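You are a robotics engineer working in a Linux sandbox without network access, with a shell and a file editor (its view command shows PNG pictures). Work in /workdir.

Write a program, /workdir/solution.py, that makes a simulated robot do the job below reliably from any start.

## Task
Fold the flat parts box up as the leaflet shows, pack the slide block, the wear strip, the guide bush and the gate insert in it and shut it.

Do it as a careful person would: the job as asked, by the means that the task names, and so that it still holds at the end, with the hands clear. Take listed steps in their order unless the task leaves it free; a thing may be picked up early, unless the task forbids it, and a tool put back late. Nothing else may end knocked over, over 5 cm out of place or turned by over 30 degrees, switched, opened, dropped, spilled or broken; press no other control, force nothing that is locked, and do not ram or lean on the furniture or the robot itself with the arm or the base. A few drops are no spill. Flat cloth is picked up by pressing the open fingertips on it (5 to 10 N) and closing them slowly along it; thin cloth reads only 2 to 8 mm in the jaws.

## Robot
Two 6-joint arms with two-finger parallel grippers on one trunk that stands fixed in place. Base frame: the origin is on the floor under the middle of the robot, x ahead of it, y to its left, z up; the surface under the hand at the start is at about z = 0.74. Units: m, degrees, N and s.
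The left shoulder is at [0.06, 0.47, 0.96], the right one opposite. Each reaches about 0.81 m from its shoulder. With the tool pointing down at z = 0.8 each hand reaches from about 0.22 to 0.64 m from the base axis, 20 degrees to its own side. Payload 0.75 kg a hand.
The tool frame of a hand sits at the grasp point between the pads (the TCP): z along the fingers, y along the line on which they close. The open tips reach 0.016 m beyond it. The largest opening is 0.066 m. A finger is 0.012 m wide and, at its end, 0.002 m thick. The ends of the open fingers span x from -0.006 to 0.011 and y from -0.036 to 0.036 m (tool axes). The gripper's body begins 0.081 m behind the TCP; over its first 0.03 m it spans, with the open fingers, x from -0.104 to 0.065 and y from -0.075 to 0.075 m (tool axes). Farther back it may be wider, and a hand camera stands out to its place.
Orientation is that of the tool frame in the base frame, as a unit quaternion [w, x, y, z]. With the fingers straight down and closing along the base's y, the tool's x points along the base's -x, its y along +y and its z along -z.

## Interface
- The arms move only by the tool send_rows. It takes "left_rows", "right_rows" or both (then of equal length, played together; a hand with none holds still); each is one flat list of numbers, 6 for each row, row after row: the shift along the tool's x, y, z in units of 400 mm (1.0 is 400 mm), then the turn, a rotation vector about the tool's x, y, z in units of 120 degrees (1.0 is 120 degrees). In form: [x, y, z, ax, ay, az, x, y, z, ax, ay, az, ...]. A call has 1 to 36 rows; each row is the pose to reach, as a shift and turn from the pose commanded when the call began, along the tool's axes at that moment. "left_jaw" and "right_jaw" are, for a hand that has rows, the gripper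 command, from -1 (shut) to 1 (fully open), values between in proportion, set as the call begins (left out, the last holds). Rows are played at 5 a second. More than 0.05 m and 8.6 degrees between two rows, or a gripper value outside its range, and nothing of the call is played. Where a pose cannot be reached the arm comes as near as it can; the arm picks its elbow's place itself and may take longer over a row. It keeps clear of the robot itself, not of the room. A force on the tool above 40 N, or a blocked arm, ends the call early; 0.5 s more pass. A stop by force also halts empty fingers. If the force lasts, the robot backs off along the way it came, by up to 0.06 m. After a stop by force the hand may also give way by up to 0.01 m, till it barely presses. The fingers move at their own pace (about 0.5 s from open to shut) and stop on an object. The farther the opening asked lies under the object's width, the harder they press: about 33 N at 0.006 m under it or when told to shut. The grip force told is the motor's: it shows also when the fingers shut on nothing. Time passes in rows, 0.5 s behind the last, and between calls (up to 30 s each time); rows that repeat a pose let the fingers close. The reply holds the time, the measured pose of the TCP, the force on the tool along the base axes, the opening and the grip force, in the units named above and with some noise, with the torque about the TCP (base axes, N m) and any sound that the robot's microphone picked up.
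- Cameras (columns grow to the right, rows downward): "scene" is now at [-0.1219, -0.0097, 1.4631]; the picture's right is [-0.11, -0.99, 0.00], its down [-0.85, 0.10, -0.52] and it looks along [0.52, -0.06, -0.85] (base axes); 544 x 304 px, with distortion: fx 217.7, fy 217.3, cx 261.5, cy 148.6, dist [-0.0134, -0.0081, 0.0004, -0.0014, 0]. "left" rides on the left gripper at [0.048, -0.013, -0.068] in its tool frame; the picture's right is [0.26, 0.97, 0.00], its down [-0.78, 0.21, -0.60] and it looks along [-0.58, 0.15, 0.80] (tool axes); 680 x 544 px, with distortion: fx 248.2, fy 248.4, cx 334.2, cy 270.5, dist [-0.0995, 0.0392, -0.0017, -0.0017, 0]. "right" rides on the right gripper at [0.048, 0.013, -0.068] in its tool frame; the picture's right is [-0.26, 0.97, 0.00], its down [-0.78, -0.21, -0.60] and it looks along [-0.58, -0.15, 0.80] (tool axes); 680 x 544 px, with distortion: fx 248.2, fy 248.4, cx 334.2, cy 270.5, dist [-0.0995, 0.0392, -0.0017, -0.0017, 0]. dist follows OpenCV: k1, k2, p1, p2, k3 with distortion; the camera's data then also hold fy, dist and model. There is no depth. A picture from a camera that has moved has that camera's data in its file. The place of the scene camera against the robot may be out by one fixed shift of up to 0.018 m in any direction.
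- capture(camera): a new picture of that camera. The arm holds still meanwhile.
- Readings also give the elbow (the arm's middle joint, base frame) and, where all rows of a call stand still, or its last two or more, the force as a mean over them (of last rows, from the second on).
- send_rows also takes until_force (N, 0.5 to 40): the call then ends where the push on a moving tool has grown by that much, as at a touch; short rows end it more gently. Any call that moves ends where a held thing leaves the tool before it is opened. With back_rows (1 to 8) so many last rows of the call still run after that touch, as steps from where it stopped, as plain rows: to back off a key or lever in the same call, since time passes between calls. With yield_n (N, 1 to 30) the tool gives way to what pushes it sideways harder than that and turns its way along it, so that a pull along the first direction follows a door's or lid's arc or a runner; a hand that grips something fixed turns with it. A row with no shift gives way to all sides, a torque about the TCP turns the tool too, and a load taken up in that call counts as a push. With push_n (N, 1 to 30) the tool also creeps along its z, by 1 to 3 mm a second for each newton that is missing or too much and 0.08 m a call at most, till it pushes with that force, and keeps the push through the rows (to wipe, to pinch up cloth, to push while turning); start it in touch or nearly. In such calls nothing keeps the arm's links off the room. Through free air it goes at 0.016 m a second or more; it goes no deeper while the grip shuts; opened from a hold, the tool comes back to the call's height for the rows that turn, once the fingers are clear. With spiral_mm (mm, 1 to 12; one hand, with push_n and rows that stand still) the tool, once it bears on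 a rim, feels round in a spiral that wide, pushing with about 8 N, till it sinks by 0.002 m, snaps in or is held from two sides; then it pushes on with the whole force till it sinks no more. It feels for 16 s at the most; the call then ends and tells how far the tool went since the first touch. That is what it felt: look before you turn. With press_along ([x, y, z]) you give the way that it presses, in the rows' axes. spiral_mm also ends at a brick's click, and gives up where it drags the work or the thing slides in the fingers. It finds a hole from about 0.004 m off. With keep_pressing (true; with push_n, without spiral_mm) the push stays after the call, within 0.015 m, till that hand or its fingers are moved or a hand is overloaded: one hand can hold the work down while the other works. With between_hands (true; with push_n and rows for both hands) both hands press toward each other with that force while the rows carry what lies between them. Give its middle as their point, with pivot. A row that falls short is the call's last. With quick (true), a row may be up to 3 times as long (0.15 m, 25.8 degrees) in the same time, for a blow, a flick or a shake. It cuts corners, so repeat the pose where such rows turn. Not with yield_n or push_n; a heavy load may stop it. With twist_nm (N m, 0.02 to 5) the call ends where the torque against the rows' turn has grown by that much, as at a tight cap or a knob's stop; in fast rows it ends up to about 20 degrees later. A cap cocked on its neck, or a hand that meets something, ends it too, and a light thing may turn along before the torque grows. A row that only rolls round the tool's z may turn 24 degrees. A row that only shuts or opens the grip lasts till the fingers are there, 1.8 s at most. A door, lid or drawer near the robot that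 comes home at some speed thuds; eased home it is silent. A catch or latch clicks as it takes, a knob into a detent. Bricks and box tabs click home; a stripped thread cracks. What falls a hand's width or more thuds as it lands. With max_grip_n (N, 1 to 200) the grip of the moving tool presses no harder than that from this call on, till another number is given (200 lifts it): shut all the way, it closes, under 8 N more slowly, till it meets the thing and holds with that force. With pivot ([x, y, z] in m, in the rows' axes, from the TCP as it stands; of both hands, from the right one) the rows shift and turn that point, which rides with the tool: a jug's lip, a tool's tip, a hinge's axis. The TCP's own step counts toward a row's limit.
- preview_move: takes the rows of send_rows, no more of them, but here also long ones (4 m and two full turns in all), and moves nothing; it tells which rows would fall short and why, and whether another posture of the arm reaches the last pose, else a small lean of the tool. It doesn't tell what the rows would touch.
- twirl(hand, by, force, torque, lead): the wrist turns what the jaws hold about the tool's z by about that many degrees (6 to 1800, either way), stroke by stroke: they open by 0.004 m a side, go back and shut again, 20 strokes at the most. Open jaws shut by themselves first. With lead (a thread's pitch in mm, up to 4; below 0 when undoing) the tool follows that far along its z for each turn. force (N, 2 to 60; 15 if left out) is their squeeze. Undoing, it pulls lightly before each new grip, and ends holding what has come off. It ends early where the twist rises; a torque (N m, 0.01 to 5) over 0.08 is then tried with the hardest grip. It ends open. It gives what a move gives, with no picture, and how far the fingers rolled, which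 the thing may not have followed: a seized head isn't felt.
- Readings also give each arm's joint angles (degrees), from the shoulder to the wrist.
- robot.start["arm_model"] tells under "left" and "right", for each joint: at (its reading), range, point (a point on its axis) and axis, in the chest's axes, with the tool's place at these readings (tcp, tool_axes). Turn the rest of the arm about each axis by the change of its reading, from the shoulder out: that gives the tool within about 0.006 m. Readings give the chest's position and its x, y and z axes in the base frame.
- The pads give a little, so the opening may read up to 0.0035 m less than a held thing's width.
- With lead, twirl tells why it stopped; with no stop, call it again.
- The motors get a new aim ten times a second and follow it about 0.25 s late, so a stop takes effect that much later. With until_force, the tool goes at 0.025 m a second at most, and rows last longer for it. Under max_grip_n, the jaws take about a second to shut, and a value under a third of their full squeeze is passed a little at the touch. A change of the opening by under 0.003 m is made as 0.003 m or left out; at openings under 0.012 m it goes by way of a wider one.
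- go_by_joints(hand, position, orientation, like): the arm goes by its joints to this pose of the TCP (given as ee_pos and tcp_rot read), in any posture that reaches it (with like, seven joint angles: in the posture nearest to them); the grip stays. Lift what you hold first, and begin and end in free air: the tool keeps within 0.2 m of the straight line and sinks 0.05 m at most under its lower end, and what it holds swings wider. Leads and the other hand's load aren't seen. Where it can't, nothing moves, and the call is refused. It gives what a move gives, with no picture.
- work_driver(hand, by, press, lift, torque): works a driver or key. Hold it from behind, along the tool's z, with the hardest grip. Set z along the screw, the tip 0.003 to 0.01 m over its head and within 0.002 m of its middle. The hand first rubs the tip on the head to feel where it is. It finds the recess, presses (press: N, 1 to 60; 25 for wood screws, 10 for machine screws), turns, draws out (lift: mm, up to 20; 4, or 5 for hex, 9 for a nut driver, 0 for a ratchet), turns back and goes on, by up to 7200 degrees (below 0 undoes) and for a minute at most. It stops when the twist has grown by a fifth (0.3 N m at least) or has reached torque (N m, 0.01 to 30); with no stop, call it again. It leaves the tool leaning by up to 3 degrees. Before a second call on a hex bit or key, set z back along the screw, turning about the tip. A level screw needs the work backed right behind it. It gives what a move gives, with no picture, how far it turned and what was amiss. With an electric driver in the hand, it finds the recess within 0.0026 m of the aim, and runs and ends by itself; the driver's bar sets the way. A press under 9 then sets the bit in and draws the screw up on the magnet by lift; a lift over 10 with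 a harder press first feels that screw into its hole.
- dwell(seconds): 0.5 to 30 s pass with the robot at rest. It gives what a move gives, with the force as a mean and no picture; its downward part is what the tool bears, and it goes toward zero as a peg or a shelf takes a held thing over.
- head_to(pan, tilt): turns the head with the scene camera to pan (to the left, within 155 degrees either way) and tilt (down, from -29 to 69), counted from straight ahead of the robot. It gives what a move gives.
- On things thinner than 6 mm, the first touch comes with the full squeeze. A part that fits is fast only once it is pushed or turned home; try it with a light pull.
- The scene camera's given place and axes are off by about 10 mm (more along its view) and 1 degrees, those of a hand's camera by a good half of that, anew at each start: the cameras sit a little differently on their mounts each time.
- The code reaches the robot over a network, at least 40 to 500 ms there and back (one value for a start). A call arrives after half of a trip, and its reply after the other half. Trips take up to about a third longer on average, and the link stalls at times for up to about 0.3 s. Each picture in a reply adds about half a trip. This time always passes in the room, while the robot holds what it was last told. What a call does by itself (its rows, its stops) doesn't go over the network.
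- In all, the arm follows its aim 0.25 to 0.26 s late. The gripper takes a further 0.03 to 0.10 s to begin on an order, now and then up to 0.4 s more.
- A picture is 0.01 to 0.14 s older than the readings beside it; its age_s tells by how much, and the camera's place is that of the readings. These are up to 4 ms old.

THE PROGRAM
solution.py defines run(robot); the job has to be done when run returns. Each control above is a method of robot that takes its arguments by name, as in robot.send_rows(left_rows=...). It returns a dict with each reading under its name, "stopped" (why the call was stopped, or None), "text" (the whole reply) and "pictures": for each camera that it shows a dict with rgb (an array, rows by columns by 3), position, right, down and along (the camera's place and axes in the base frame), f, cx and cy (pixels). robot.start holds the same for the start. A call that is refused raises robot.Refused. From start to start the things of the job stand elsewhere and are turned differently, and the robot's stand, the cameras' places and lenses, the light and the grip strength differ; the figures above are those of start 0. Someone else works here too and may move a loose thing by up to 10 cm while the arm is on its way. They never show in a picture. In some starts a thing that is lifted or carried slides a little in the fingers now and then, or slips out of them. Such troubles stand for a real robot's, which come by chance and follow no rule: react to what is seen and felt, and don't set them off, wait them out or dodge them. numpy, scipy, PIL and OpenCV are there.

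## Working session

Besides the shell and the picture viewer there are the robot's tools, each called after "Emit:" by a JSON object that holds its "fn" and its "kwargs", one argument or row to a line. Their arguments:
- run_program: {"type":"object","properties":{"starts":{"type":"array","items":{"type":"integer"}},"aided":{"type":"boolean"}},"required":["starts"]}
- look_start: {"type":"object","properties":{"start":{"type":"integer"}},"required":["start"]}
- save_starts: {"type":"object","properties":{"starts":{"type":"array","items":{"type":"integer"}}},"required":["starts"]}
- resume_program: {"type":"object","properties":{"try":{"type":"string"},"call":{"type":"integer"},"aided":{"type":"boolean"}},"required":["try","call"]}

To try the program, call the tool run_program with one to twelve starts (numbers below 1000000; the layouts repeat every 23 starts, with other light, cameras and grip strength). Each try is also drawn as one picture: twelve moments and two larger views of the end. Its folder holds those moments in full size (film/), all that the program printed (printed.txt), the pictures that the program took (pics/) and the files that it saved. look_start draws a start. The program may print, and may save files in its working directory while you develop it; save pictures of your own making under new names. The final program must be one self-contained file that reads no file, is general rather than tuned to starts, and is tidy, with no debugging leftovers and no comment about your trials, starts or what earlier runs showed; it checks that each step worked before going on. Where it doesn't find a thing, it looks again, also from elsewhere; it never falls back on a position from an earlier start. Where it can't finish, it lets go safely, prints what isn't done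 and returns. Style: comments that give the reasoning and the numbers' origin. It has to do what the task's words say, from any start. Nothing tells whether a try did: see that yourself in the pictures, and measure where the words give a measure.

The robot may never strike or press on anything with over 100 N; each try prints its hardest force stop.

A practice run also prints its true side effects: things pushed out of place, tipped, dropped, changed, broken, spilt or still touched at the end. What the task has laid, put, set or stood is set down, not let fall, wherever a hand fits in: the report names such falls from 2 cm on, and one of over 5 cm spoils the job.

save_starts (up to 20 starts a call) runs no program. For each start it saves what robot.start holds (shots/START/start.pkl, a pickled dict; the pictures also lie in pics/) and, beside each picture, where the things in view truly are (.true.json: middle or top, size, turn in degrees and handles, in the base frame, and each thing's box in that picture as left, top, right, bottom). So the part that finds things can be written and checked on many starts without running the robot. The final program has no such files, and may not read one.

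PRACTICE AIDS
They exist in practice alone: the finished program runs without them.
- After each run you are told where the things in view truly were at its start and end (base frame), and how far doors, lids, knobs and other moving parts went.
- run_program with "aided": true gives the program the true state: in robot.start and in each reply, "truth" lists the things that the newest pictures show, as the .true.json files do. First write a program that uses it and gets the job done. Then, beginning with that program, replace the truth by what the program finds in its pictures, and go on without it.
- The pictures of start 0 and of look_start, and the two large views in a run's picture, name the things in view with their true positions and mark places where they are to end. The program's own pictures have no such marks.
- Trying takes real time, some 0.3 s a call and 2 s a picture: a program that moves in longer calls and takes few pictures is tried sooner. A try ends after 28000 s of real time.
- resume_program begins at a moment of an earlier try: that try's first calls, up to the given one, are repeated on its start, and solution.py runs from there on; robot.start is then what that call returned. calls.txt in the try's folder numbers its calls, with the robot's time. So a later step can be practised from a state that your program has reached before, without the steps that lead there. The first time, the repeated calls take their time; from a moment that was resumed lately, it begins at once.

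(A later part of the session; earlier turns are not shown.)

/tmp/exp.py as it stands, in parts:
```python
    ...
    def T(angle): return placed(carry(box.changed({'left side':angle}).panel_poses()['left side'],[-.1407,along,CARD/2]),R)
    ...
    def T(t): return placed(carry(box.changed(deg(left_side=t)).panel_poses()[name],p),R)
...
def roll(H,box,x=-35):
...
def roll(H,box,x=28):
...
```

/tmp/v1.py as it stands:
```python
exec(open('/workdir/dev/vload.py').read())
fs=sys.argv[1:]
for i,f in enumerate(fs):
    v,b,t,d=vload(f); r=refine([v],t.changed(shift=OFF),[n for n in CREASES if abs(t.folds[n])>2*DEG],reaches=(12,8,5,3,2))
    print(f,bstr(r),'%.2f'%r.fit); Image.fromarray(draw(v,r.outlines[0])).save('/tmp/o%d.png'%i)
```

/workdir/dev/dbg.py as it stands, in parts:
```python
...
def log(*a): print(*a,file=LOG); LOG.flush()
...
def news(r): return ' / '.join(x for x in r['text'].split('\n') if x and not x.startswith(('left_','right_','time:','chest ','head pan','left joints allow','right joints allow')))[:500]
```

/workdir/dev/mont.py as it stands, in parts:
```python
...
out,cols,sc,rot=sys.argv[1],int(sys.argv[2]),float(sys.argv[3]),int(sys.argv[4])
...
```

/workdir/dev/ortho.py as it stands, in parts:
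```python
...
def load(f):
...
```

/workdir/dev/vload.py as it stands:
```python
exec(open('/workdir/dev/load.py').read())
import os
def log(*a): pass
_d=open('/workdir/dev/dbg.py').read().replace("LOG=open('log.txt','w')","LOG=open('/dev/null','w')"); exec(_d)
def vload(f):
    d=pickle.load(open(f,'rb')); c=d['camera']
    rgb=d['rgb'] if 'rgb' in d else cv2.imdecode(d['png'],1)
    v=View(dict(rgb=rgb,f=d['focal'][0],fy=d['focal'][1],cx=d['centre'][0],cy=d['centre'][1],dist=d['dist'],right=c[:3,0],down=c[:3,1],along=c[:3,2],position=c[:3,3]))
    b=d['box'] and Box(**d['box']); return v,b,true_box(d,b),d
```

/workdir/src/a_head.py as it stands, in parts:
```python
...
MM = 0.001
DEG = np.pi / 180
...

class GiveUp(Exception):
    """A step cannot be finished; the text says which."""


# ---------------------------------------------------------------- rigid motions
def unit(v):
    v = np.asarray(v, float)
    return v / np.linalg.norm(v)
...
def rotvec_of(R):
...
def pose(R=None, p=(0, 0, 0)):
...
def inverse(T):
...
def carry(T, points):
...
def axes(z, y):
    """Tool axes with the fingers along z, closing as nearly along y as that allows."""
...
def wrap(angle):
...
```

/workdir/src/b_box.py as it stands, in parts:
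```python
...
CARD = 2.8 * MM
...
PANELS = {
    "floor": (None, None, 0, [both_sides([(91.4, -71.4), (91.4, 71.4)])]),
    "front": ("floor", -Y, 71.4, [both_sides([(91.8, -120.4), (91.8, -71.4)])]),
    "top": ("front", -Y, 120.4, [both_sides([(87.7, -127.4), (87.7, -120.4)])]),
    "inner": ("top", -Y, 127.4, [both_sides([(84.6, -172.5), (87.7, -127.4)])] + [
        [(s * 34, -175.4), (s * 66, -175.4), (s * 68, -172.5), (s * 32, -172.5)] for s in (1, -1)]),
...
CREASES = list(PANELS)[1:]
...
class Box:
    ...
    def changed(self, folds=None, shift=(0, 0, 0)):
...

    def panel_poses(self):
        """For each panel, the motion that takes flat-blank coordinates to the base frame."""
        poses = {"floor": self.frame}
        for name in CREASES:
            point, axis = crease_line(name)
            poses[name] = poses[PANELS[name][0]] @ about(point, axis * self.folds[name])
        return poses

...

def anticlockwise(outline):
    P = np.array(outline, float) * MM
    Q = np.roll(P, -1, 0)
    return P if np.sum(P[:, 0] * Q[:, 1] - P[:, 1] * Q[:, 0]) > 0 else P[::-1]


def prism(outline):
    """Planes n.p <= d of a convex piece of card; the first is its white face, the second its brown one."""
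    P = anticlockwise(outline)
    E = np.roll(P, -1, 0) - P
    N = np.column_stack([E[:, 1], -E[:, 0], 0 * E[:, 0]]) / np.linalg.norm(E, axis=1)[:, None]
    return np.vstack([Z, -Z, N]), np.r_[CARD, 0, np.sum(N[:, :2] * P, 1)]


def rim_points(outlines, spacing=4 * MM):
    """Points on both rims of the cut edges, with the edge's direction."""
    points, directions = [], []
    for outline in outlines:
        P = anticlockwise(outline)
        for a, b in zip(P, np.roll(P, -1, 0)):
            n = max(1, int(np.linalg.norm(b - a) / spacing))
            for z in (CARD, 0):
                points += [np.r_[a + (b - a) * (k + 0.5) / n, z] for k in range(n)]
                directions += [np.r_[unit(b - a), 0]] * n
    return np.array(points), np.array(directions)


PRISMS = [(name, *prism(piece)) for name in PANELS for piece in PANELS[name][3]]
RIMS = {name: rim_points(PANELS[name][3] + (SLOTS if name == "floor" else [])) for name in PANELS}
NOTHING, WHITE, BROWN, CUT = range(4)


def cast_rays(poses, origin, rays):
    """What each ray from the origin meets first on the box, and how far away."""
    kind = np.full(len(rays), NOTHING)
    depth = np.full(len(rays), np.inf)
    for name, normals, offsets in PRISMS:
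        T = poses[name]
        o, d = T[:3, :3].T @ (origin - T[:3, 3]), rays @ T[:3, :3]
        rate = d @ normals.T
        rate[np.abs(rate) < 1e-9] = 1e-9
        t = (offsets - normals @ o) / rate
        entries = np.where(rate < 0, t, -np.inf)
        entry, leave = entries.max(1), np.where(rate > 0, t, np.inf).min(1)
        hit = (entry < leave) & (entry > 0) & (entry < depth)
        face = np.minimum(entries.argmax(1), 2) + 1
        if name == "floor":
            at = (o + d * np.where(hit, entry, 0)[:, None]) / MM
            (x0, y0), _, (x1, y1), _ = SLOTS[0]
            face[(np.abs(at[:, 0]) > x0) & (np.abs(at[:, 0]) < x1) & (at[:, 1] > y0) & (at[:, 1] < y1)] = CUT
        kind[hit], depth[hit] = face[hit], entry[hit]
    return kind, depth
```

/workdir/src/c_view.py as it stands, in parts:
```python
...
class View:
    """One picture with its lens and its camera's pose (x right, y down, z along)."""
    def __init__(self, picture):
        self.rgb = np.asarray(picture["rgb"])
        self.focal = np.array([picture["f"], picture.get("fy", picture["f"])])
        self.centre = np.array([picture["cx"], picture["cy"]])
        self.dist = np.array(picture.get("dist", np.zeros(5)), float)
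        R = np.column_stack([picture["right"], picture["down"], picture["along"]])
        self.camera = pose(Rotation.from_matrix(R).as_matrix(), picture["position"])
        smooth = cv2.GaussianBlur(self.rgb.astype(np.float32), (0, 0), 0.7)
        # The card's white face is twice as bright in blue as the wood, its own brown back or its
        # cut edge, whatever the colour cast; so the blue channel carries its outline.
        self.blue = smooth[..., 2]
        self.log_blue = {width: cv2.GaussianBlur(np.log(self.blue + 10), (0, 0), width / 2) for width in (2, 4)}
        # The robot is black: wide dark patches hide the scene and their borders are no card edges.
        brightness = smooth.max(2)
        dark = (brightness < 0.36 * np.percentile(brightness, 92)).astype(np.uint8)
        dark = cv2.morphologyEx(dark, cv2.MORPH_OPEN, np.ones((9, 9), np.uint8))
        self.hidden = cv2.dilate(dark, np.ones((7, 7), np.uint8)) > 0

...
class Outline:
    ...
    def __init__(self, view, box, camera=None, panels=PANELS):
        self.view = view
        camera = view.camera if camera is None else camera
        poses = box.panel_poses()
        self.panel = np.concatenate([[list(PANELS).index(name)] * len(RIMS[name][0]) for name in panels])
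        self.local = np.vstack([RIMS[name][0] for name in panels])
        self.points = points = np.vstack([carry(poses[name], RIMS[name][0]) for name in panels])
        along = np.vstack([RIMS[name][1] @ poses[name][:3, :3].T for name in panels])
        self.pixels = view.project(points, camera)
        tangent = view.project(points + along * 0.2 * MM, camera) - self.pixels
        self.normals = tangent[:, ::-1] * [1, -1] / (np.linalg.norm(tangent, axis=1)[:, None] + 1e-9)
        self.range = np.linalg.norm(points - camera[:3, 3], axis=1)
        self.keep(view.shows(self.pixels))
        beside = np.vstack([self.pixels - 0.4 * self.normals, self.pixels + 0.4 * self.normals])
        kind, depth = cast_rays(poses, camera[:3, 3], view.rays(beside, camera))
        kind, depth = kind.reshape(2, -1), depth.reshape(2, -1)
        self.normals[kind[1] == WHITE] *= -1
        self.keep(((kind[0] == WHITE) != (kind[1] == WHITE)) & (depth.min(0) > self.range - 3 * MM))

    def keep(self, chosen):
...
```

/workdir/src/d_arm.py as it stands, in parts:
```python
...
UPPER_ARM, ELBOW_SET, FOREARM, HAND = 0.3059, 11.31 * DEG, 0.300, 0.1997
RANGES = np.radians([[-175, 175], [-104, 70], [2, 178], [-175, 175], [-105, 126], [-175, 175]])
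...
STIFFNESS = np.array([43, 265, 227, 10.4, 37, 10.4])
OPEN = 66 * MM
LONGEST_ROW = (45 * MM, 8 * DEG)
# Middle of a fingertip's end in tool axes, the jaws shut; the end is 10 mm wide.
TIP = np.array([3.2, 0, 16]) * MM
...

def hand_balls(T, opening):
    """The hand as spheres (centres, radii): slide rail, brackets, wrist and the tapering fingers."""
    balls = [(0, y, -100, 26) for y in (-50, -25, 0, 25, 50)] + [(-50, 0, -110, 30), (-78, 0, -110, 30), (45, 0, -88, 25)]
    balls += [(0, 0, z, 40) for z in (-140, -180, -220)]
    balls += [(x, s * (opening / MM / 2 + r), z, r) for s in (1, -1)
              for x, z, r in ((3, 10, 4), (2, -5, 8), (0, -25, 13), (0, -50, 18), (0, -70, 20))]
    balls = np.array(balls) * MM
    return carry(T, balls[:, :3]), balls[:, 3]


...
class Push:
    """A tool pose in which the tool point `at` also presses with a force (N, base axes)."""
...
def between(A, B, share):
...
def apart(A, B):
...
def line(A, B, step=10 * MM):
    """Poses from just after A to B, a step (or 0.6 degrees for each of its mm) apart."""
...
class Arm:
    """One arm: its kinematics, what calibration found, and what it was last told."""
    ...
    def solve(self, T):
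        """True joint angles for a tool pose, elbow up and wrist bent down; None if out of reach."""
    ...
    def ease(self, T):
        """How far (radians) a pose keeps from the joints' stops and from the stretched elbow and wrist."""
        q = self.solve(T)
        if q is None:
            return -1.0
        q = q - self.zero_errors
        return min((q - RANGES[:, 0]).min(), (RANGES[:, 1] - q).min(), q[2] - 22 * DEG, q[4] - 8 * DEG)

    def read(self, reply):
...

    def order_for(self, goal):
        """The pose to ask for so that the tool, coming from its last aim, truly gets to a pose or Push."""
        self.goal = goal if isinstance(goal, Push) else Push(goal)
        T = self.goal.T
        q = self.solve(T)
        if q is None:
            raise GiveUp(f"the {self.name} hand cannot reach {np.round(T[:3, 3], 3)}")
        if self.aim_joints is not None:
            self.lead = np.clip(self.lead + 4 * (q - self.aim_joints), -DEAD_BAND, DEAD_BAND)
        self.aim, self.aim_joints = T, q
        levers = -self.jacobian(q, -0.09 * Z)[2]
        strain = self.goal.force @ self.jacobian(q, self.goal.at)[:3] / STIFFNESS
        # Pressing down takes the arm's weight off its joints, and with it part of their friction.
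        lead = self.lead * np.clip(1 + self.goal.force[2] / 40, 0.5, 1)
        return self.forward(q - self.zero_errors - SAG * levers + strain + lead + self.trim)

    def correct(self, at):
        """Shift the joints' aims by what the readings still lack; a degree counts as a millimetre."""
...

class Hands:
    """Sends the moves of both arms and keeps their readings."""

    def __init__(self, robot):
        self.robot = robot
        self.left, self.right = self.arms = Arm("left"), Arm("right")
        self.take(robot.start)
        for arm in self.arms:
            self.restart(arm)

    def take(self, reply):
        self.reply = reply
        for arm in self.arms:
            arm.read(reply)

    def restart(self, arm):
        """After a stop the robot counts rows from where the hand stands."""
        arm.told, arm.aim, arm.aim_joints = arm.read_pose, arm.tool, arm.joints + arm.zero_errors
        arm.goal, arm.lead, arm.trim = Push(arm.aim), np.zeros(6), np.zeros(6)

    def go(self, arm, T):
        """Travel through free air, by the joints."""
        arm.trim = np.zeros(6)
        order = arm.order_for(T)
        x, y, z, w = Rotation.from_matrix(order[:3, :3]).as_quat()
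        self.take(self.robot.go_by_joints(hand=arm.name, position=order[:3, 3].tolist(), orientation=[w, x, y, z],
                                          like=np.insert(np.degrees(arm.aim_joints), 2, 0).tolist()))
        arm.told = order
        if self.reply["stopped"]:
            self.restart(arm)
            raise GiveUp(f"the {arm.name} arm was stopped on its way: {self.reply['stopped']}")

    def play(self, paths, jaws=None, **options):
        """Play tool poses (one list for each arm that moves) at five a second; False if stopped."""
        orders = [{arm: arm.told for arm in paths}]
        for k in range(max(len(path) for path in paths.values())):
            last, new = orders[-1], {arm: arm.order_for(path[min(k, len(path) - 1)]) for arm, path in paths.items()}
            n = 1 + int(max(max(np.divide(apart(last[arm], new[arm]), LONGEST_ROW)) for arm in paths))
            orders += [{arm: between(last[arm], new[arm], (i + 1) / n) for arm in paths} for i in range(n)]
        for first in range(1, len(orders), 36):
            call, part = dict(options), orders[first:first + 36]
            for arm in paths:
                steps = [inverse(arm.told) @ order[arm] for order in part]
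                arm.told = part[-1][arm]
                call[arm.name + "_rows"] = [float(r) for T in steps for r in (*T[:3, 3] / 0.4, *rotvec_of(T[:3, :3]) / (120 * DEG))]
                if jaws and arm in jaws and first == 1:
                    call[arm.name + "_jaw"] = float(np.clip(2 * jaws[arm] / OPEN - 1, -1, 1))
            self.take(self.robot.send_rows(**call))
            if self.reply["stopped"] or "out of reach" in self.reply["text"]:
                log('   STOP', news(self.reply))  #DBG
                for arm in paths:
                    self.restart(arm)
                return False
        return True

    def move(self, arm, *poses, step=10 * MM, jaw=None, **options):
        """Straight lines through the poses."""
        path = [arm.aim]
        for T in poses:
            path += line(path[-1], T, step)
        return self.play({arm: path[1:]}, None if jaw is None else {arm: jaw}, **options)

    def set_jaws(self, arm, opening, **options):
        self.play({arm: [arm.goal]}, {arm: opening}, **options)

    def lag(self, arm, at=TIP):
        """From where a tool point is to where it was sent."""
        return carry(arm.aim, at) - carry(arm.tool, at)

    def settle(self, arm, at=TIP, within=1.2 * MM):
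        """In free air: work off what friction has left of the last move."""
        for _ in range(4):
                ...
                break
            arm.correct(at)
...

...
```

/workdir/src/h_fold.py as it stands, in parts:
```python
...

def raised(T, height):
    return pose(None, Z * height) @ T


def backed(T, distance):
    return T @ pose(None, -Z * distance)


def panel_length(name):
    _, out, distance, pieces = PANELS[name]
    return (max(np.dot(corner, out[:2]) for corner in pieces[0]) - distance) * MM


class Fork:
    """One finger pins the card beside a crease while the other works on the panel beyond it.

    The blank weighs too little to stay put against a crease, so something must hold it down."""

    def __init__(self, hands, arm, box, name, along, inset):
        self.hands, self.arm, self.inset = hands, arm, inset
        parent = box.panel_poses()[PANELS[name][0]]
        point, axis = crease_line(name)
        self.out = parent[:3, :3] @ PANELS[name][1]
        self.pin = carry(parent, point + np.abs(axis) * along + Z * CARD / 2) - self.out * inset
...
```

View /tmp/m.png

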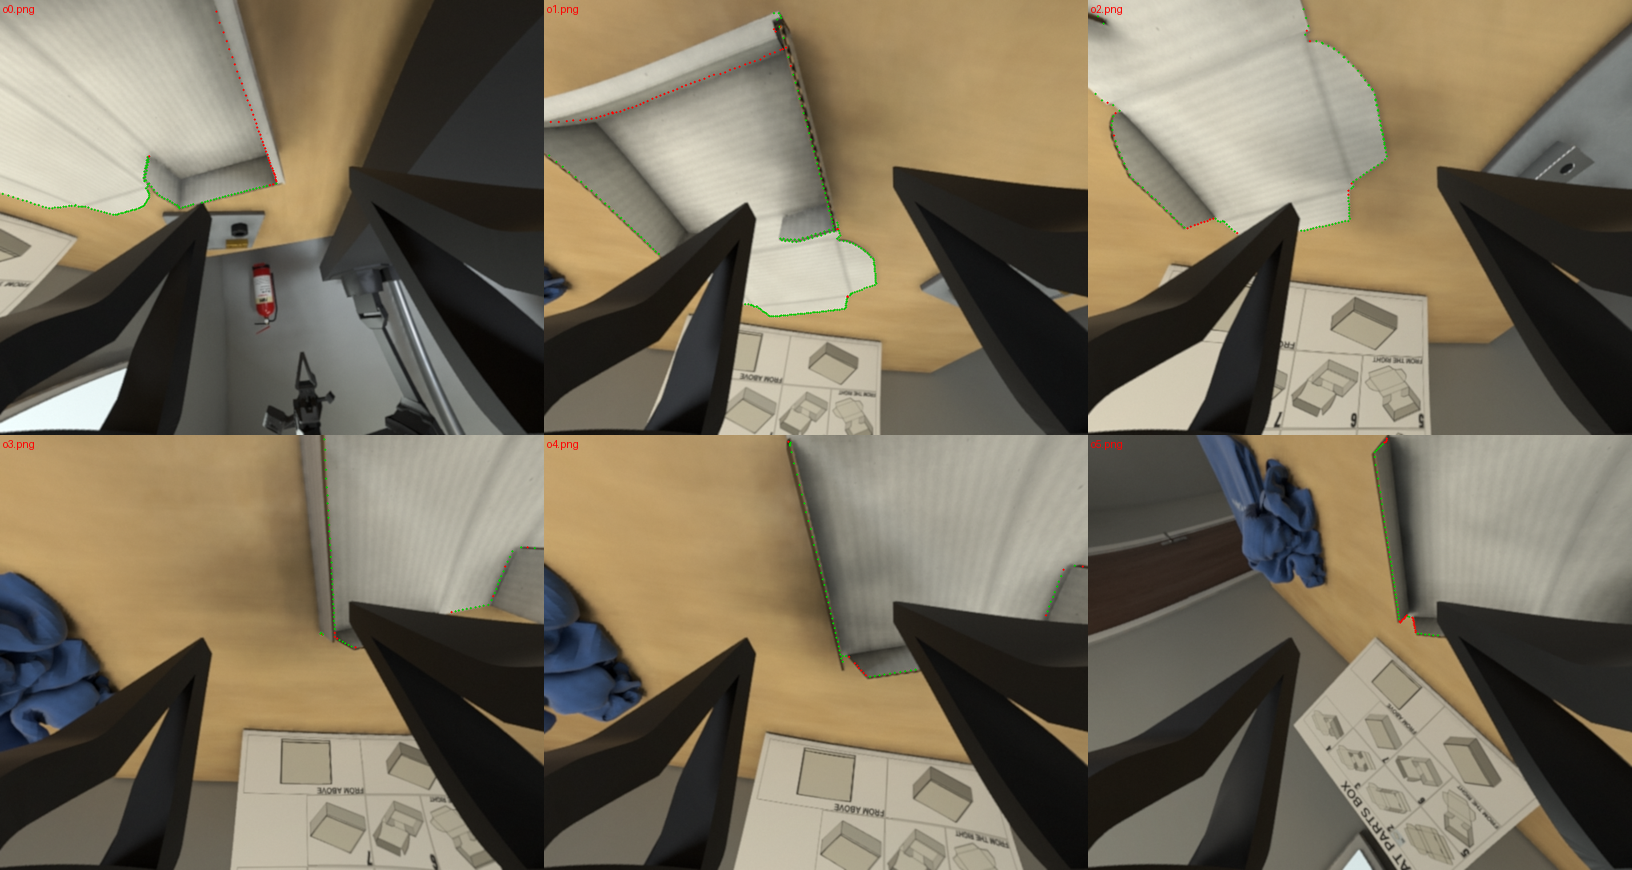

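```bash
cd /workdir; cp -r src dev/src_exp; python3 - <<'E'
import re
p='src/b_box.py'; s=open(p).read()
a=s.index('def prism(outline):'); b=s.index('def rim_points')
s=s[:a]+'''NOTHING, CUT, OUTER, WHITE = range(4)


def prism(name, outline):
    """Planes n.p <= d of a convex piece of card, and what each shows: a face, a fold or a cut edge."""
    P = anticlockwise(outline)
    E = np.roll(P, -1, 0) - P
    N = np.column_stack([E[:, 1], -E[:, 0], 0 * E[:, 0]]) / np.linalg.norm(E, axis=1)[:, None]
    creases = [PANELS[n][1:3] for n in CREASES if name in (n, PANELS[n][0])]
    folds = [any(abs(middle @ out[:2] / MM - distance) < 0.3 for out, distance in creases) for middle in P + E / 2]
    return np.vstack([Z, -Z, N]), np.r_[CARD, 0, np.sum(N[:, :2] * P, 1)], np.r_[WHITE, OUTER, np.where(folds, OUTER, CUT)]


'''+s[b:]
s=s.replace("*prism(piece))","*prism(name, piece))").replace("NOTHING, WHITE, BROWN, CUT = range(4)\n","")
s=s.replace("for name, normals, offsets in PRISMS:","for name, normals, offsets, kinds in PRISMS:")
s=s.replace("""        face = np.minimum(entries.argmax(1), 2) + 1
""","""        # The outside is white too, but it looks so only where it faces the ceiling's light.
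        face = np.where((kinds == OUTER) & (normals @ T[2, :3] > 0.3), WHITE, kinds)[entries.argmax(1)]
""")
open(p,'w').write(s)
p='src/c_view.py'; s=open(p).read()
s=s.replace("self.keep(((kind[0] == WHITE) != (kind[1] == WHITE)) & (depth","self.keep((kind.max(0) == WHITE) & (kind.min(0) <= CUT) & (depth")
s=s.replace("as the wood, its own brown back or its\n        # cut edge, whatever","as the wood or its own cut edge,\n        # whatever")
open(p,'w').write(s)
E
python3 /tmp/v1.py $(ls runs/063*/view*.pkl | sed -n '1p;5p;2p') runs/068*/view6{23,38,48}.pkl; python3 dev/mont.py /tmp/m.png 3 0.8 0 /tmp/o[0-5].png
```

```text
runs/063_start0/view404.pkl [356.5 -174.6 y-84.5] RS=89 LS=89 FW=90 WT=82 IW=97 RBE=-33 LBE=84 RFE=90 LFE=90 0.98
runs/063_start0/view407.pkl [357.5 -173.0 y-84.7] RS=88 LS=89 FW=90 WT=82 IW=97 RBE=-33 LBE=83 RFE=90 LFE=90 0.94
runs/063_start0/view433.pkl [349.1 -290.7 y-64.0] RS=91 LS=88 FW=90 WT=82 IW=97 RBE=69 LBE=84 RFE=90 LFE=90 0.95
runs/068_start0/view623.pkl [336.9 -97.3 y-161.3] RS=90 LS=89 FW=90 WT=82 IW=97 RBE=62 LBE=82 RFE=90 LFE=90 FLAP=51 RW=91 LW=96 0.90
runs/068_start0/view638.pkl [319.9 -92.5 y-153.3] RS=91 LS=89 FW=89 WT=82 IW=97 RBE=86 LBE=82 RFE=90 LFE=90 FLAP=52 RW=91 LW=96 0.86
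runs/068_start0/view648.pkl [328.7 -109.7 y-157.7] RS=91 LS=89 FW=90 WT=82 IW=97 RBE=85 LBE=82 RFE=90 LFE=90 FLAP=52 RW=91 LW=96 0.84
```

View /tmp/m.png

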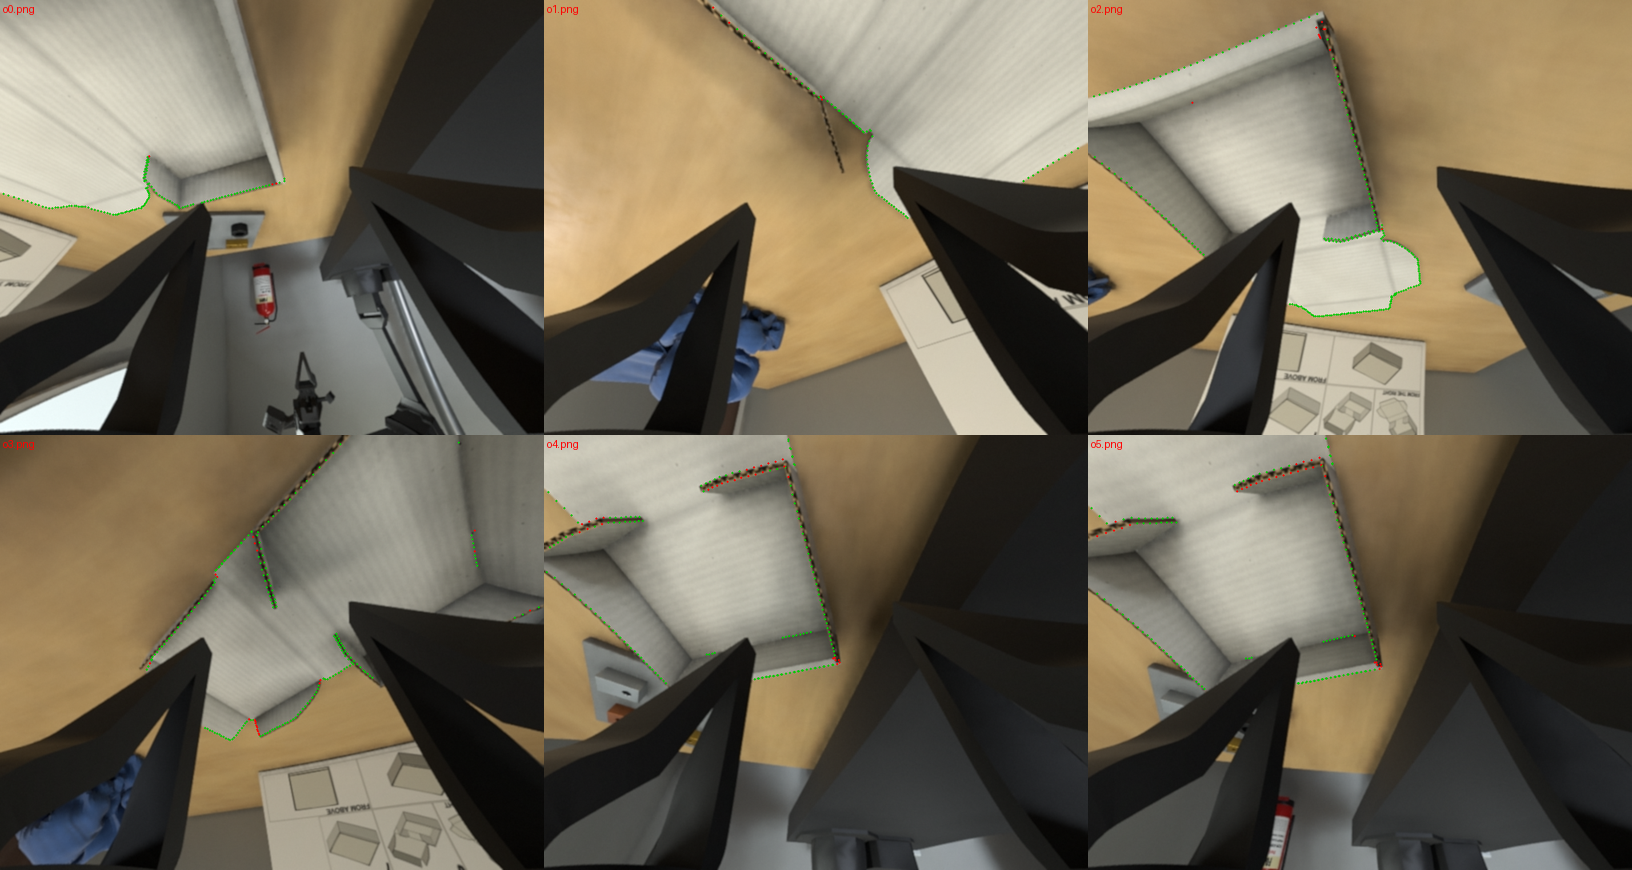

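```bash
cd /workdir; df -h . | tail -1; du -sh runs; ls runs/068_start0/pics | head -8; head -5 runs/068_start0/calls.txt | cut -c1-200; sed -n '604,612p' runs/068_start0/calls.txt | cut -c1-200; python3 - <<'E'
import pickle
d=pickle.load(open('shots/0/start.pkl','rb')); print(list(d.keys())); print(d['pictures']['scene'].keys())
E
grep -h "STOP" runs/*/log.txt | cut -c1-260 | sort | uniq | head -30
```

```text
/dev/vda        252G  2.4G   79G   3% /
807M	runs
679_right.json
679_right.png
691_right.json
691_right.png
696_right.json
696_right.png
699_right.json
699_right.png
1 1.4 s go_by_joints
2 3.0 s go_by_joints
3 3.2 s capture
4 6.9 s go_by_joints
5 7.8 s send_rows
604 883.5 s send_rows
605 884.9 s send_rows
606 885.9 s send_rows
607 886.8 s send_rows
608 887.8 s send_rows
609 888.7 s send_rows
610 890.1 s send_rows
611 891.6 s send_rows
612 892.8 s send_rows
['stopped', 'text', 'time', 'left_ee_pos', 'left_tcp_rot', 'left_force', 'left_torque', 'left_width', 'left_grasp_force', 'left_joint angles', 'left_elbow', 'right_ee_pos', 'right_tcp_rot', 'right_force', 'right_torque', 'right_width', 'right_grasp_force', 'right_joint angles', 'right_elbow', 'chest position', 'chest axes', 'head pan, tilt', 'pictures', 'arm_model']
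dict_keys(['position', 'right', 'down', 'along', 'f', 'cx', 'cy', 'fy', 'dist', 'model', 'age_s', 'rgb'])
   STOP left hand out of reach, approached as far as the arm can: row 2 (row 2: joint 2 at its end (1 is at the shoulder); short by 0.018 m and 4.0 degrees) / stops so far: 2, the hardest at 40 N / stopped in row 3 (left hand): the force on the tool passed its
   STOP left hand out of reach, approached as far as the arm can: row 4 (row 4: joint 2 at its end (1 is at the shoulder); short by 0.004 m and 3.0 degrees) / stops so far: 1, the hardest at 40 N / stopped in row 4 (left hand): the force on the tool passed its
   STOP right hand out of reach, approached as far as the arm can: row 1 (row 1: joint 5 at its end (1 is at the shoulder); short by 0.018 m and 5.0 degrees) / stops so far: 2, the hardest at 48 N
   STOP right hand out of reach, approached as far as the arm can: row 1 (row 1: the arm would meet the robot's body; short by 0.005 m and 1.0 degrees)
   STOP right hand out of reach, approached as far as the arm can: row 1 (row 1: the arm would meet the robot's body; short by 0.009 m and 2.0 degrees)
   STOP right hand out of reach, approached as far as the arm can: row 10 (row 10: the arm would meet the robot's body; short by 0.005 m and 0.0 degrees)
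   STOP right hand out of reach, approached as far as the arm can: row 3 (row 3: the arm would meet the robot's body; short by 0.004 m and 0.0 degrees)
   STOP right hand out of reach, approached as far as the arm can: row 8 (row 8: joint 6 at its end (1 is at the shoulder); short by 0.002 m and 5.0 degrees)
   STOP right hand out of reach, approached as far as the arm can: row 9 (row 9: joint 5 at its end (1 is at the shoulder); short by 0.016 m and 6.0 degrees) / stops so far: 2, the hardest at 48 N
   STOP stopped in row 4 (right hand): the held thing left the tool; the commanded pose is now the measured one
   STOP stops so far: 1, the hardest at 40 N / stopped in row 2 (left hand): the force on the tool passed its limit at 40 N (the readings are from after the stop); the commanded pose is now the measured one
   STOP stops so far: 1, the hardest at 40 N / stopped in row 2 (right hand): the force on the tool passed its limit at 40 N (the readings are from after the stop); the commanded pose is now the measured one
   STOP stops so far: 1, the hardest at 40 N / stopped in row 6 (right hand): the force on the tool passed its limit at 40 N (the readings are from after the stop); the commanded pose is now the measured one
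   STOP stops so far: 1, the hardest at 41 N / stopped in row 4 (right hand): the force on the tool passed its limit at 41 N (the readings are from after the stop); the commanded pose is now the measured one
   STOP stops so far: 1, the hardest at 42 N / stopped in row 2 (right hand): the force on the tool passed its limit at 42 N (the readings are from after the stop); the commanded pose is now the measured one
   STOP stops so far: 1, the hardest at 42 N / stopped in row 6 (right hand): the force on the tool passed its limit at 42 N (the readings are from after the stop); the commanded pose is now the measured one
   STOP stops so far: 1, the hardest at 43 N / stopped in row 2 (right hand): the force on the tool passed its limit at 43 N (the readings are from after the stop); the commanded pose is now the measured one
   STOP stops so far: 2, the hardest at 44 N / stopped in row 3 (right hand): the force on the tool passed its limit at 44 N (the readings are from after the stop); the commanded pose is now the measured one
   STOP stops so far: 2, the hardest at 46 N / stopped in row 3 (left hand): the force on the tool passed its limit at 46 N (the readings are from after the stop) (hand on the other arm); the commanded pose is now the measured one
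   STOP stops so far: 2, the hardest at 48 N / stopped in row 2 (right hand): the force on the tool passed its limit at 48 N (the readings are from after the stop); the commanded pose is now the measured one
   STOP stops so far: 2, the hardest at 48 N / stopped in row 2 (right hand): the held thing left the tool; the commanded pose is now the measured one
   STOP stops so far: 2, the hardest at 49 N / stopped in row 2 (right hand): the force on the tool passed its limit at 49 N (the readings are from after the stop); the commanded pose is now the measured one
   STOP stops so far: 3, the hardest at 46 N / stopped in row 3 (right hand): the force on the tool passed its limit at 46 N (the readings are from after the stop); the commanded pose is now the measured one
   STOP stops so far: 3, the hardest at 49 N / stopped in row 3 (right hand): the force on the tool passed its limit at 45 N (the readings are from after the stop); the commanded pose is now the measured one
   STOP stops so far: 4, the hardest at 54 N / stopped in row 3 (right hand): the force on the tool passed its limit at 54 N (the readings are from after the stop); the commanded pose is now the measured one
   STOP stops so far: 5, the hardest at 54 N / stopped in row 3 (right hand): the force on the tool passed its limit at 46 N (the readings are from after the stop); the commanded pose is now the measured one
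   STOP stops so far: 6, the hardest at 54 N / stopped in row 3 (right hand): the force on the tool passed its limit at 47 N (the readings are from after the stop); the commanded pose is now the measured one
   STOP time: 450.4
   STOP time: 451.3
   STOP time: 452.3
```

```bash
cd /workdir; ls runs/068_start0/pics | wc -l; python3 - <<'E'
p='src/a_head.py'; s=open(p).read()
s=s.replace('''class GiveUp(Exception):
    """A step cannot be finished; the text says which."""
''','''class GiveUp(Exception):
    """The job cannot be finished; the text says why."""


class Mishap(Exception):
    """A move did not go as planned; the step is looked at and tried again."""
''')
open(p,'w').write(s)

p='src/b_box.py'; s=open(p).read()
s=s.replace('''def anticlockwise(outline):''','''def folds(**degrees):
    return {name.replace("_", " "): angle * DEG for name, angle in degrees.items()}


def blend(a, b, share):
    """A box part of the way from one state to another."""
    return a.changed({n: a.folds[n] + share * (b.folds[n] - a.folds[n]) for n in CREASES},
                     share * np.array([b.x - a.x, b.y - a.y, wrap(b.yaw - a.yaw)]))


def panel_length(name):
    _, out, distance, pieces = PANELS[name]
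    return (max(np.dot(corner, out[:2]) for corner in pieces[0]) - distance) * MM


def family(name):
    """A panel and all that hangs on it."""
    return [name] + [n for child in CREASES if PANELS[child][0] == name for n in family(child)]


def anticlockwise(outline):''')
s=s.replace("folds = [any(abs(middle","creased = [any(abs(middle").replace("np.where(folds, OUTER, CUT)","np.where(creased, OUTER, CUT)")
s=s.replace('''    def panel_poses(self):''','''    def bent(self, **degrees):
        return self.changed({name.replace("_", " "): angle * DEG for name, angle in degrees.items()})

    def panel_poses(self):''')
s=s.replace('''def folds(**degrees):
    return {name.replace("_", " "): angle * DEG for name, angle in degrees.items()}


''','')
open(p,'w').write(s)

p='src/d_arm.py'; s=open(p).read()
s=s.replace('''OPEN = 66 * MM
''','''# The robot's own deck overhangs the table out to x = 0.15, and its arms will not go nearer.
DECK_EDGE = 0.15
OPEN = 66 * MM
''')
s=s.replace('''def hand_balls(T, opening):''','''def raised(T, height):
    return pose(None, Z * height) @ T


def backed(T, distance):
    return T @ pose(None, -Z * distance)


def heading(angle):
    return np.array([np.cos(angle), np.sin(angle), 0])


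def leaning(tilt, toward, y):
    """Tool axes with the hand leaning from upright toward a level direction."""
    return axes(-Z * np.cos(tilt) - unit(toward) * np.sin(tilt), y)


# Corners of the gripper's body and of the wrist behind it, from the robot's description.
BODY = np.array([(x, y, z) for x in (-0.104, 0.065) for y in (-0.075, 0.075) for z in (-0.081, -0.111)]
                + [(x, y, -HAND) for x in (-0.04, 0.04) for y in (-0.04, 0.04)])


def hand_balls(T, opening):''')
s=s.replace('''        """How far (radians) a pose keeps from the joints' stops and from the stretched elbow and wrist."""''',
'''        """How far (radians) a pose keeps from the joints' stops, the stretched elbow and wrist, and the deck."""''')
s=s.replace('''        return min((q - RANGES[:, 0]).min(), (RANGES[:, 1] - q).min(), q[2] - 22 * DEG, q[4] - 8 * DEG)
''','''        return min((q - RANGES[:, 0]).min(), (RANGES[:, 1] - q).min(), q[2] - 22 * DEG, q[4] - 8 * DEG,
                   (carry(T, BODY)[:, 0].min() - DECK_EDGE + 10 * MM) * DEG / (2 * MM))

    def path_ease(self, path):
        """The least ease along a path; none if a joint would have to flip on the way."""
        ease = min(self.ease(T) for T in path)
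        if ease > 0 and np.abs(np.diff([self.solve(T) for T in path], axis=0)).max() > 60 * DEG:
            return -1.0
        return ease
''')
s=s.replace('''raise GiveUp(f"the {self.name} hand cannot reach''','''raise Mishap(f"the {self.name} hand cannot reach''')
a=s.index('class Hands:'); 
s=s[:a]+'''class Hands:
    """Sends the moves of both arms and keeps their readings."""

    def __init__(self, robot):
        self.robot = robot
        self.left, self.right = self.arms = Arm("left"), Arm("right")
        self.clicks = 0
        self.take(robot.start)
        for arm in self.arms:
            arm.restart()

    def take(self, reply):
        self.reply = reply
        self.clicks += reply["text"].count("click")
        for arm in self.arms:
            arm.read(reply)

    def send(self, control, arms, **call):
        try:
            self.take(control(**call))
            trouble = self.reply["stopped"] or ("out of reach" in self.reply["text"] and "out of reach")
            if trouble: log('   STOP', news(self.reply))  #DBG
        except self.robot.Refused as refusal:
            trouble = f"refused: {refusal}"
        if trouble:
            for arm in arms:
                arm.restart()
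            raise Mishap(trouble)

    def go(self, arm, T):
        """Travel through free air, by the joints."""
        arm.trim = np.zeros(6)
        arm.told = arm.order_for(T)
        x, y, z, w = Rotation.from_matrix(arm.told[:3, :3]).as_quat()
        self.send(self.robot.go_by_joints, [arm], hand=arm.name, position=arm.told[:3, 3].tolist(), orientation=[w, x, y, z],
                  like=np.insert(np.degrees(arm.aim_joints), 2, 0).tolist())

    def play(self, arm, path, jaw=None, **options):
        """Play tool poses or Pushes at five a second; the jaws get their new opening as the first begins."""
        orders = [arm.told]
        try:
            for goal in path:
                last, new = orders[-1], arm.order_for(goal)
                n = 1 + int(max(np.divide(apart(last, new), LONGEST_ROW)))
                orders += [between(last, new, (i + 1) / n) for i in range(n)]
        except Mishap:
            arm.aim, arm.aim_joints = arm.tool, arm.joints + arm.zero_errors
            arm.goal = Push(arm.aim)
            raise
        if jaw is not None:
            options[arm.name + "_jaw"] = float(np.clip(2 * jaw / OPEN - 1, -1, 1))
        for first in range(1, len(orders), 36):
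            steps = [inverse(arm.told) @ order for order in orders[first:first + 36]]
            arm.told = orders[first + len(steps) - 1]
            options[arm.name + "_rows"] = [float(r) for T in steps for r in (*T[:3, 3] / 0.4, *rotvec_of(T[:3, :3]) / (120 * DEG))]
            self.send(self.robot.send_rows, [arm], **options)

    def move(self, arm, *poses, step=10 * MM, **options):
        """Straight lines through the poses."""
        path = [arm.aim]
        for T in poses:
            path += line(path[-1], T, step)
        self.play(arm, path[1:], **options)

    def set_jaws(self, arm, opening, squeeze=FULL_GRIP):
        self.play(arm, [arm.goal], opening, max_grip_n=squeeze)

    def settle(self, arm, at=TIP, within=1.2 * MM):
        """In free air: work off what friction has left of the last move."""
        for _ in range(4):
            if np.linalg.norm(arm.lag(at)) < within:
                break
            arm.correct(at)
            self.play(arm, [arm.aim])

    def look(self, arm):
        """A picture from a hand; opening the jaws clears the view and lets the arm come to rest."""
        self.set_jaws(arm, OPEN)
        view = View(self.robot.capture(camera=arm.name)["pictures"][arm.name])
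        view.camera = arm.camera
        keep(self, view, arm.name)  #DBG
        return view
'''
s=s.replace('''    def order_for(self, goal):''','''    def lag(self, at=TIP):
        """From where a tool point is to where it was sent."""
        return carry(self.aim, at) - carry(self.tool, at)

    def restart(self):
        """After a stop the robot counts rows from where the hand stands."""
        self.told, self.aim, self.aim_joints = self.read_pose, self.tool, self.joints + self.zero_errors
        self.goal, self.lead, self.trim = Push(self.aim), np.zeros(6), np.zeros(6)

    def order_for(self, goal):''')
s=s.replace("LONGEST_ROW = (","FULL_GRIP = 200\nLONGEST_ROW = (")
open(p,'w').write(s)
E
grep -n "def send" -A12 src/d_arm.py | head -20
```

```text
74
228:    def send(self, control, arms, **call):
229-        try:
230-            self.take(control(**call))
231-            trouble = self.reply["stopped"] or ("out of reach" in self.reply["text"] and "out of reach")
232-            if trouble: log('   STOP', news(self.reply))  #DBG
233-        except self.robot.Refused as refusal:
234-            trouble = f"refused: {refusal}"
235-        if trouble:
236-            for arm in arms:
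237-                arm.restart()
238-            raise Mishap(trouble)
239-
240-    def go(self, arm, T):
```

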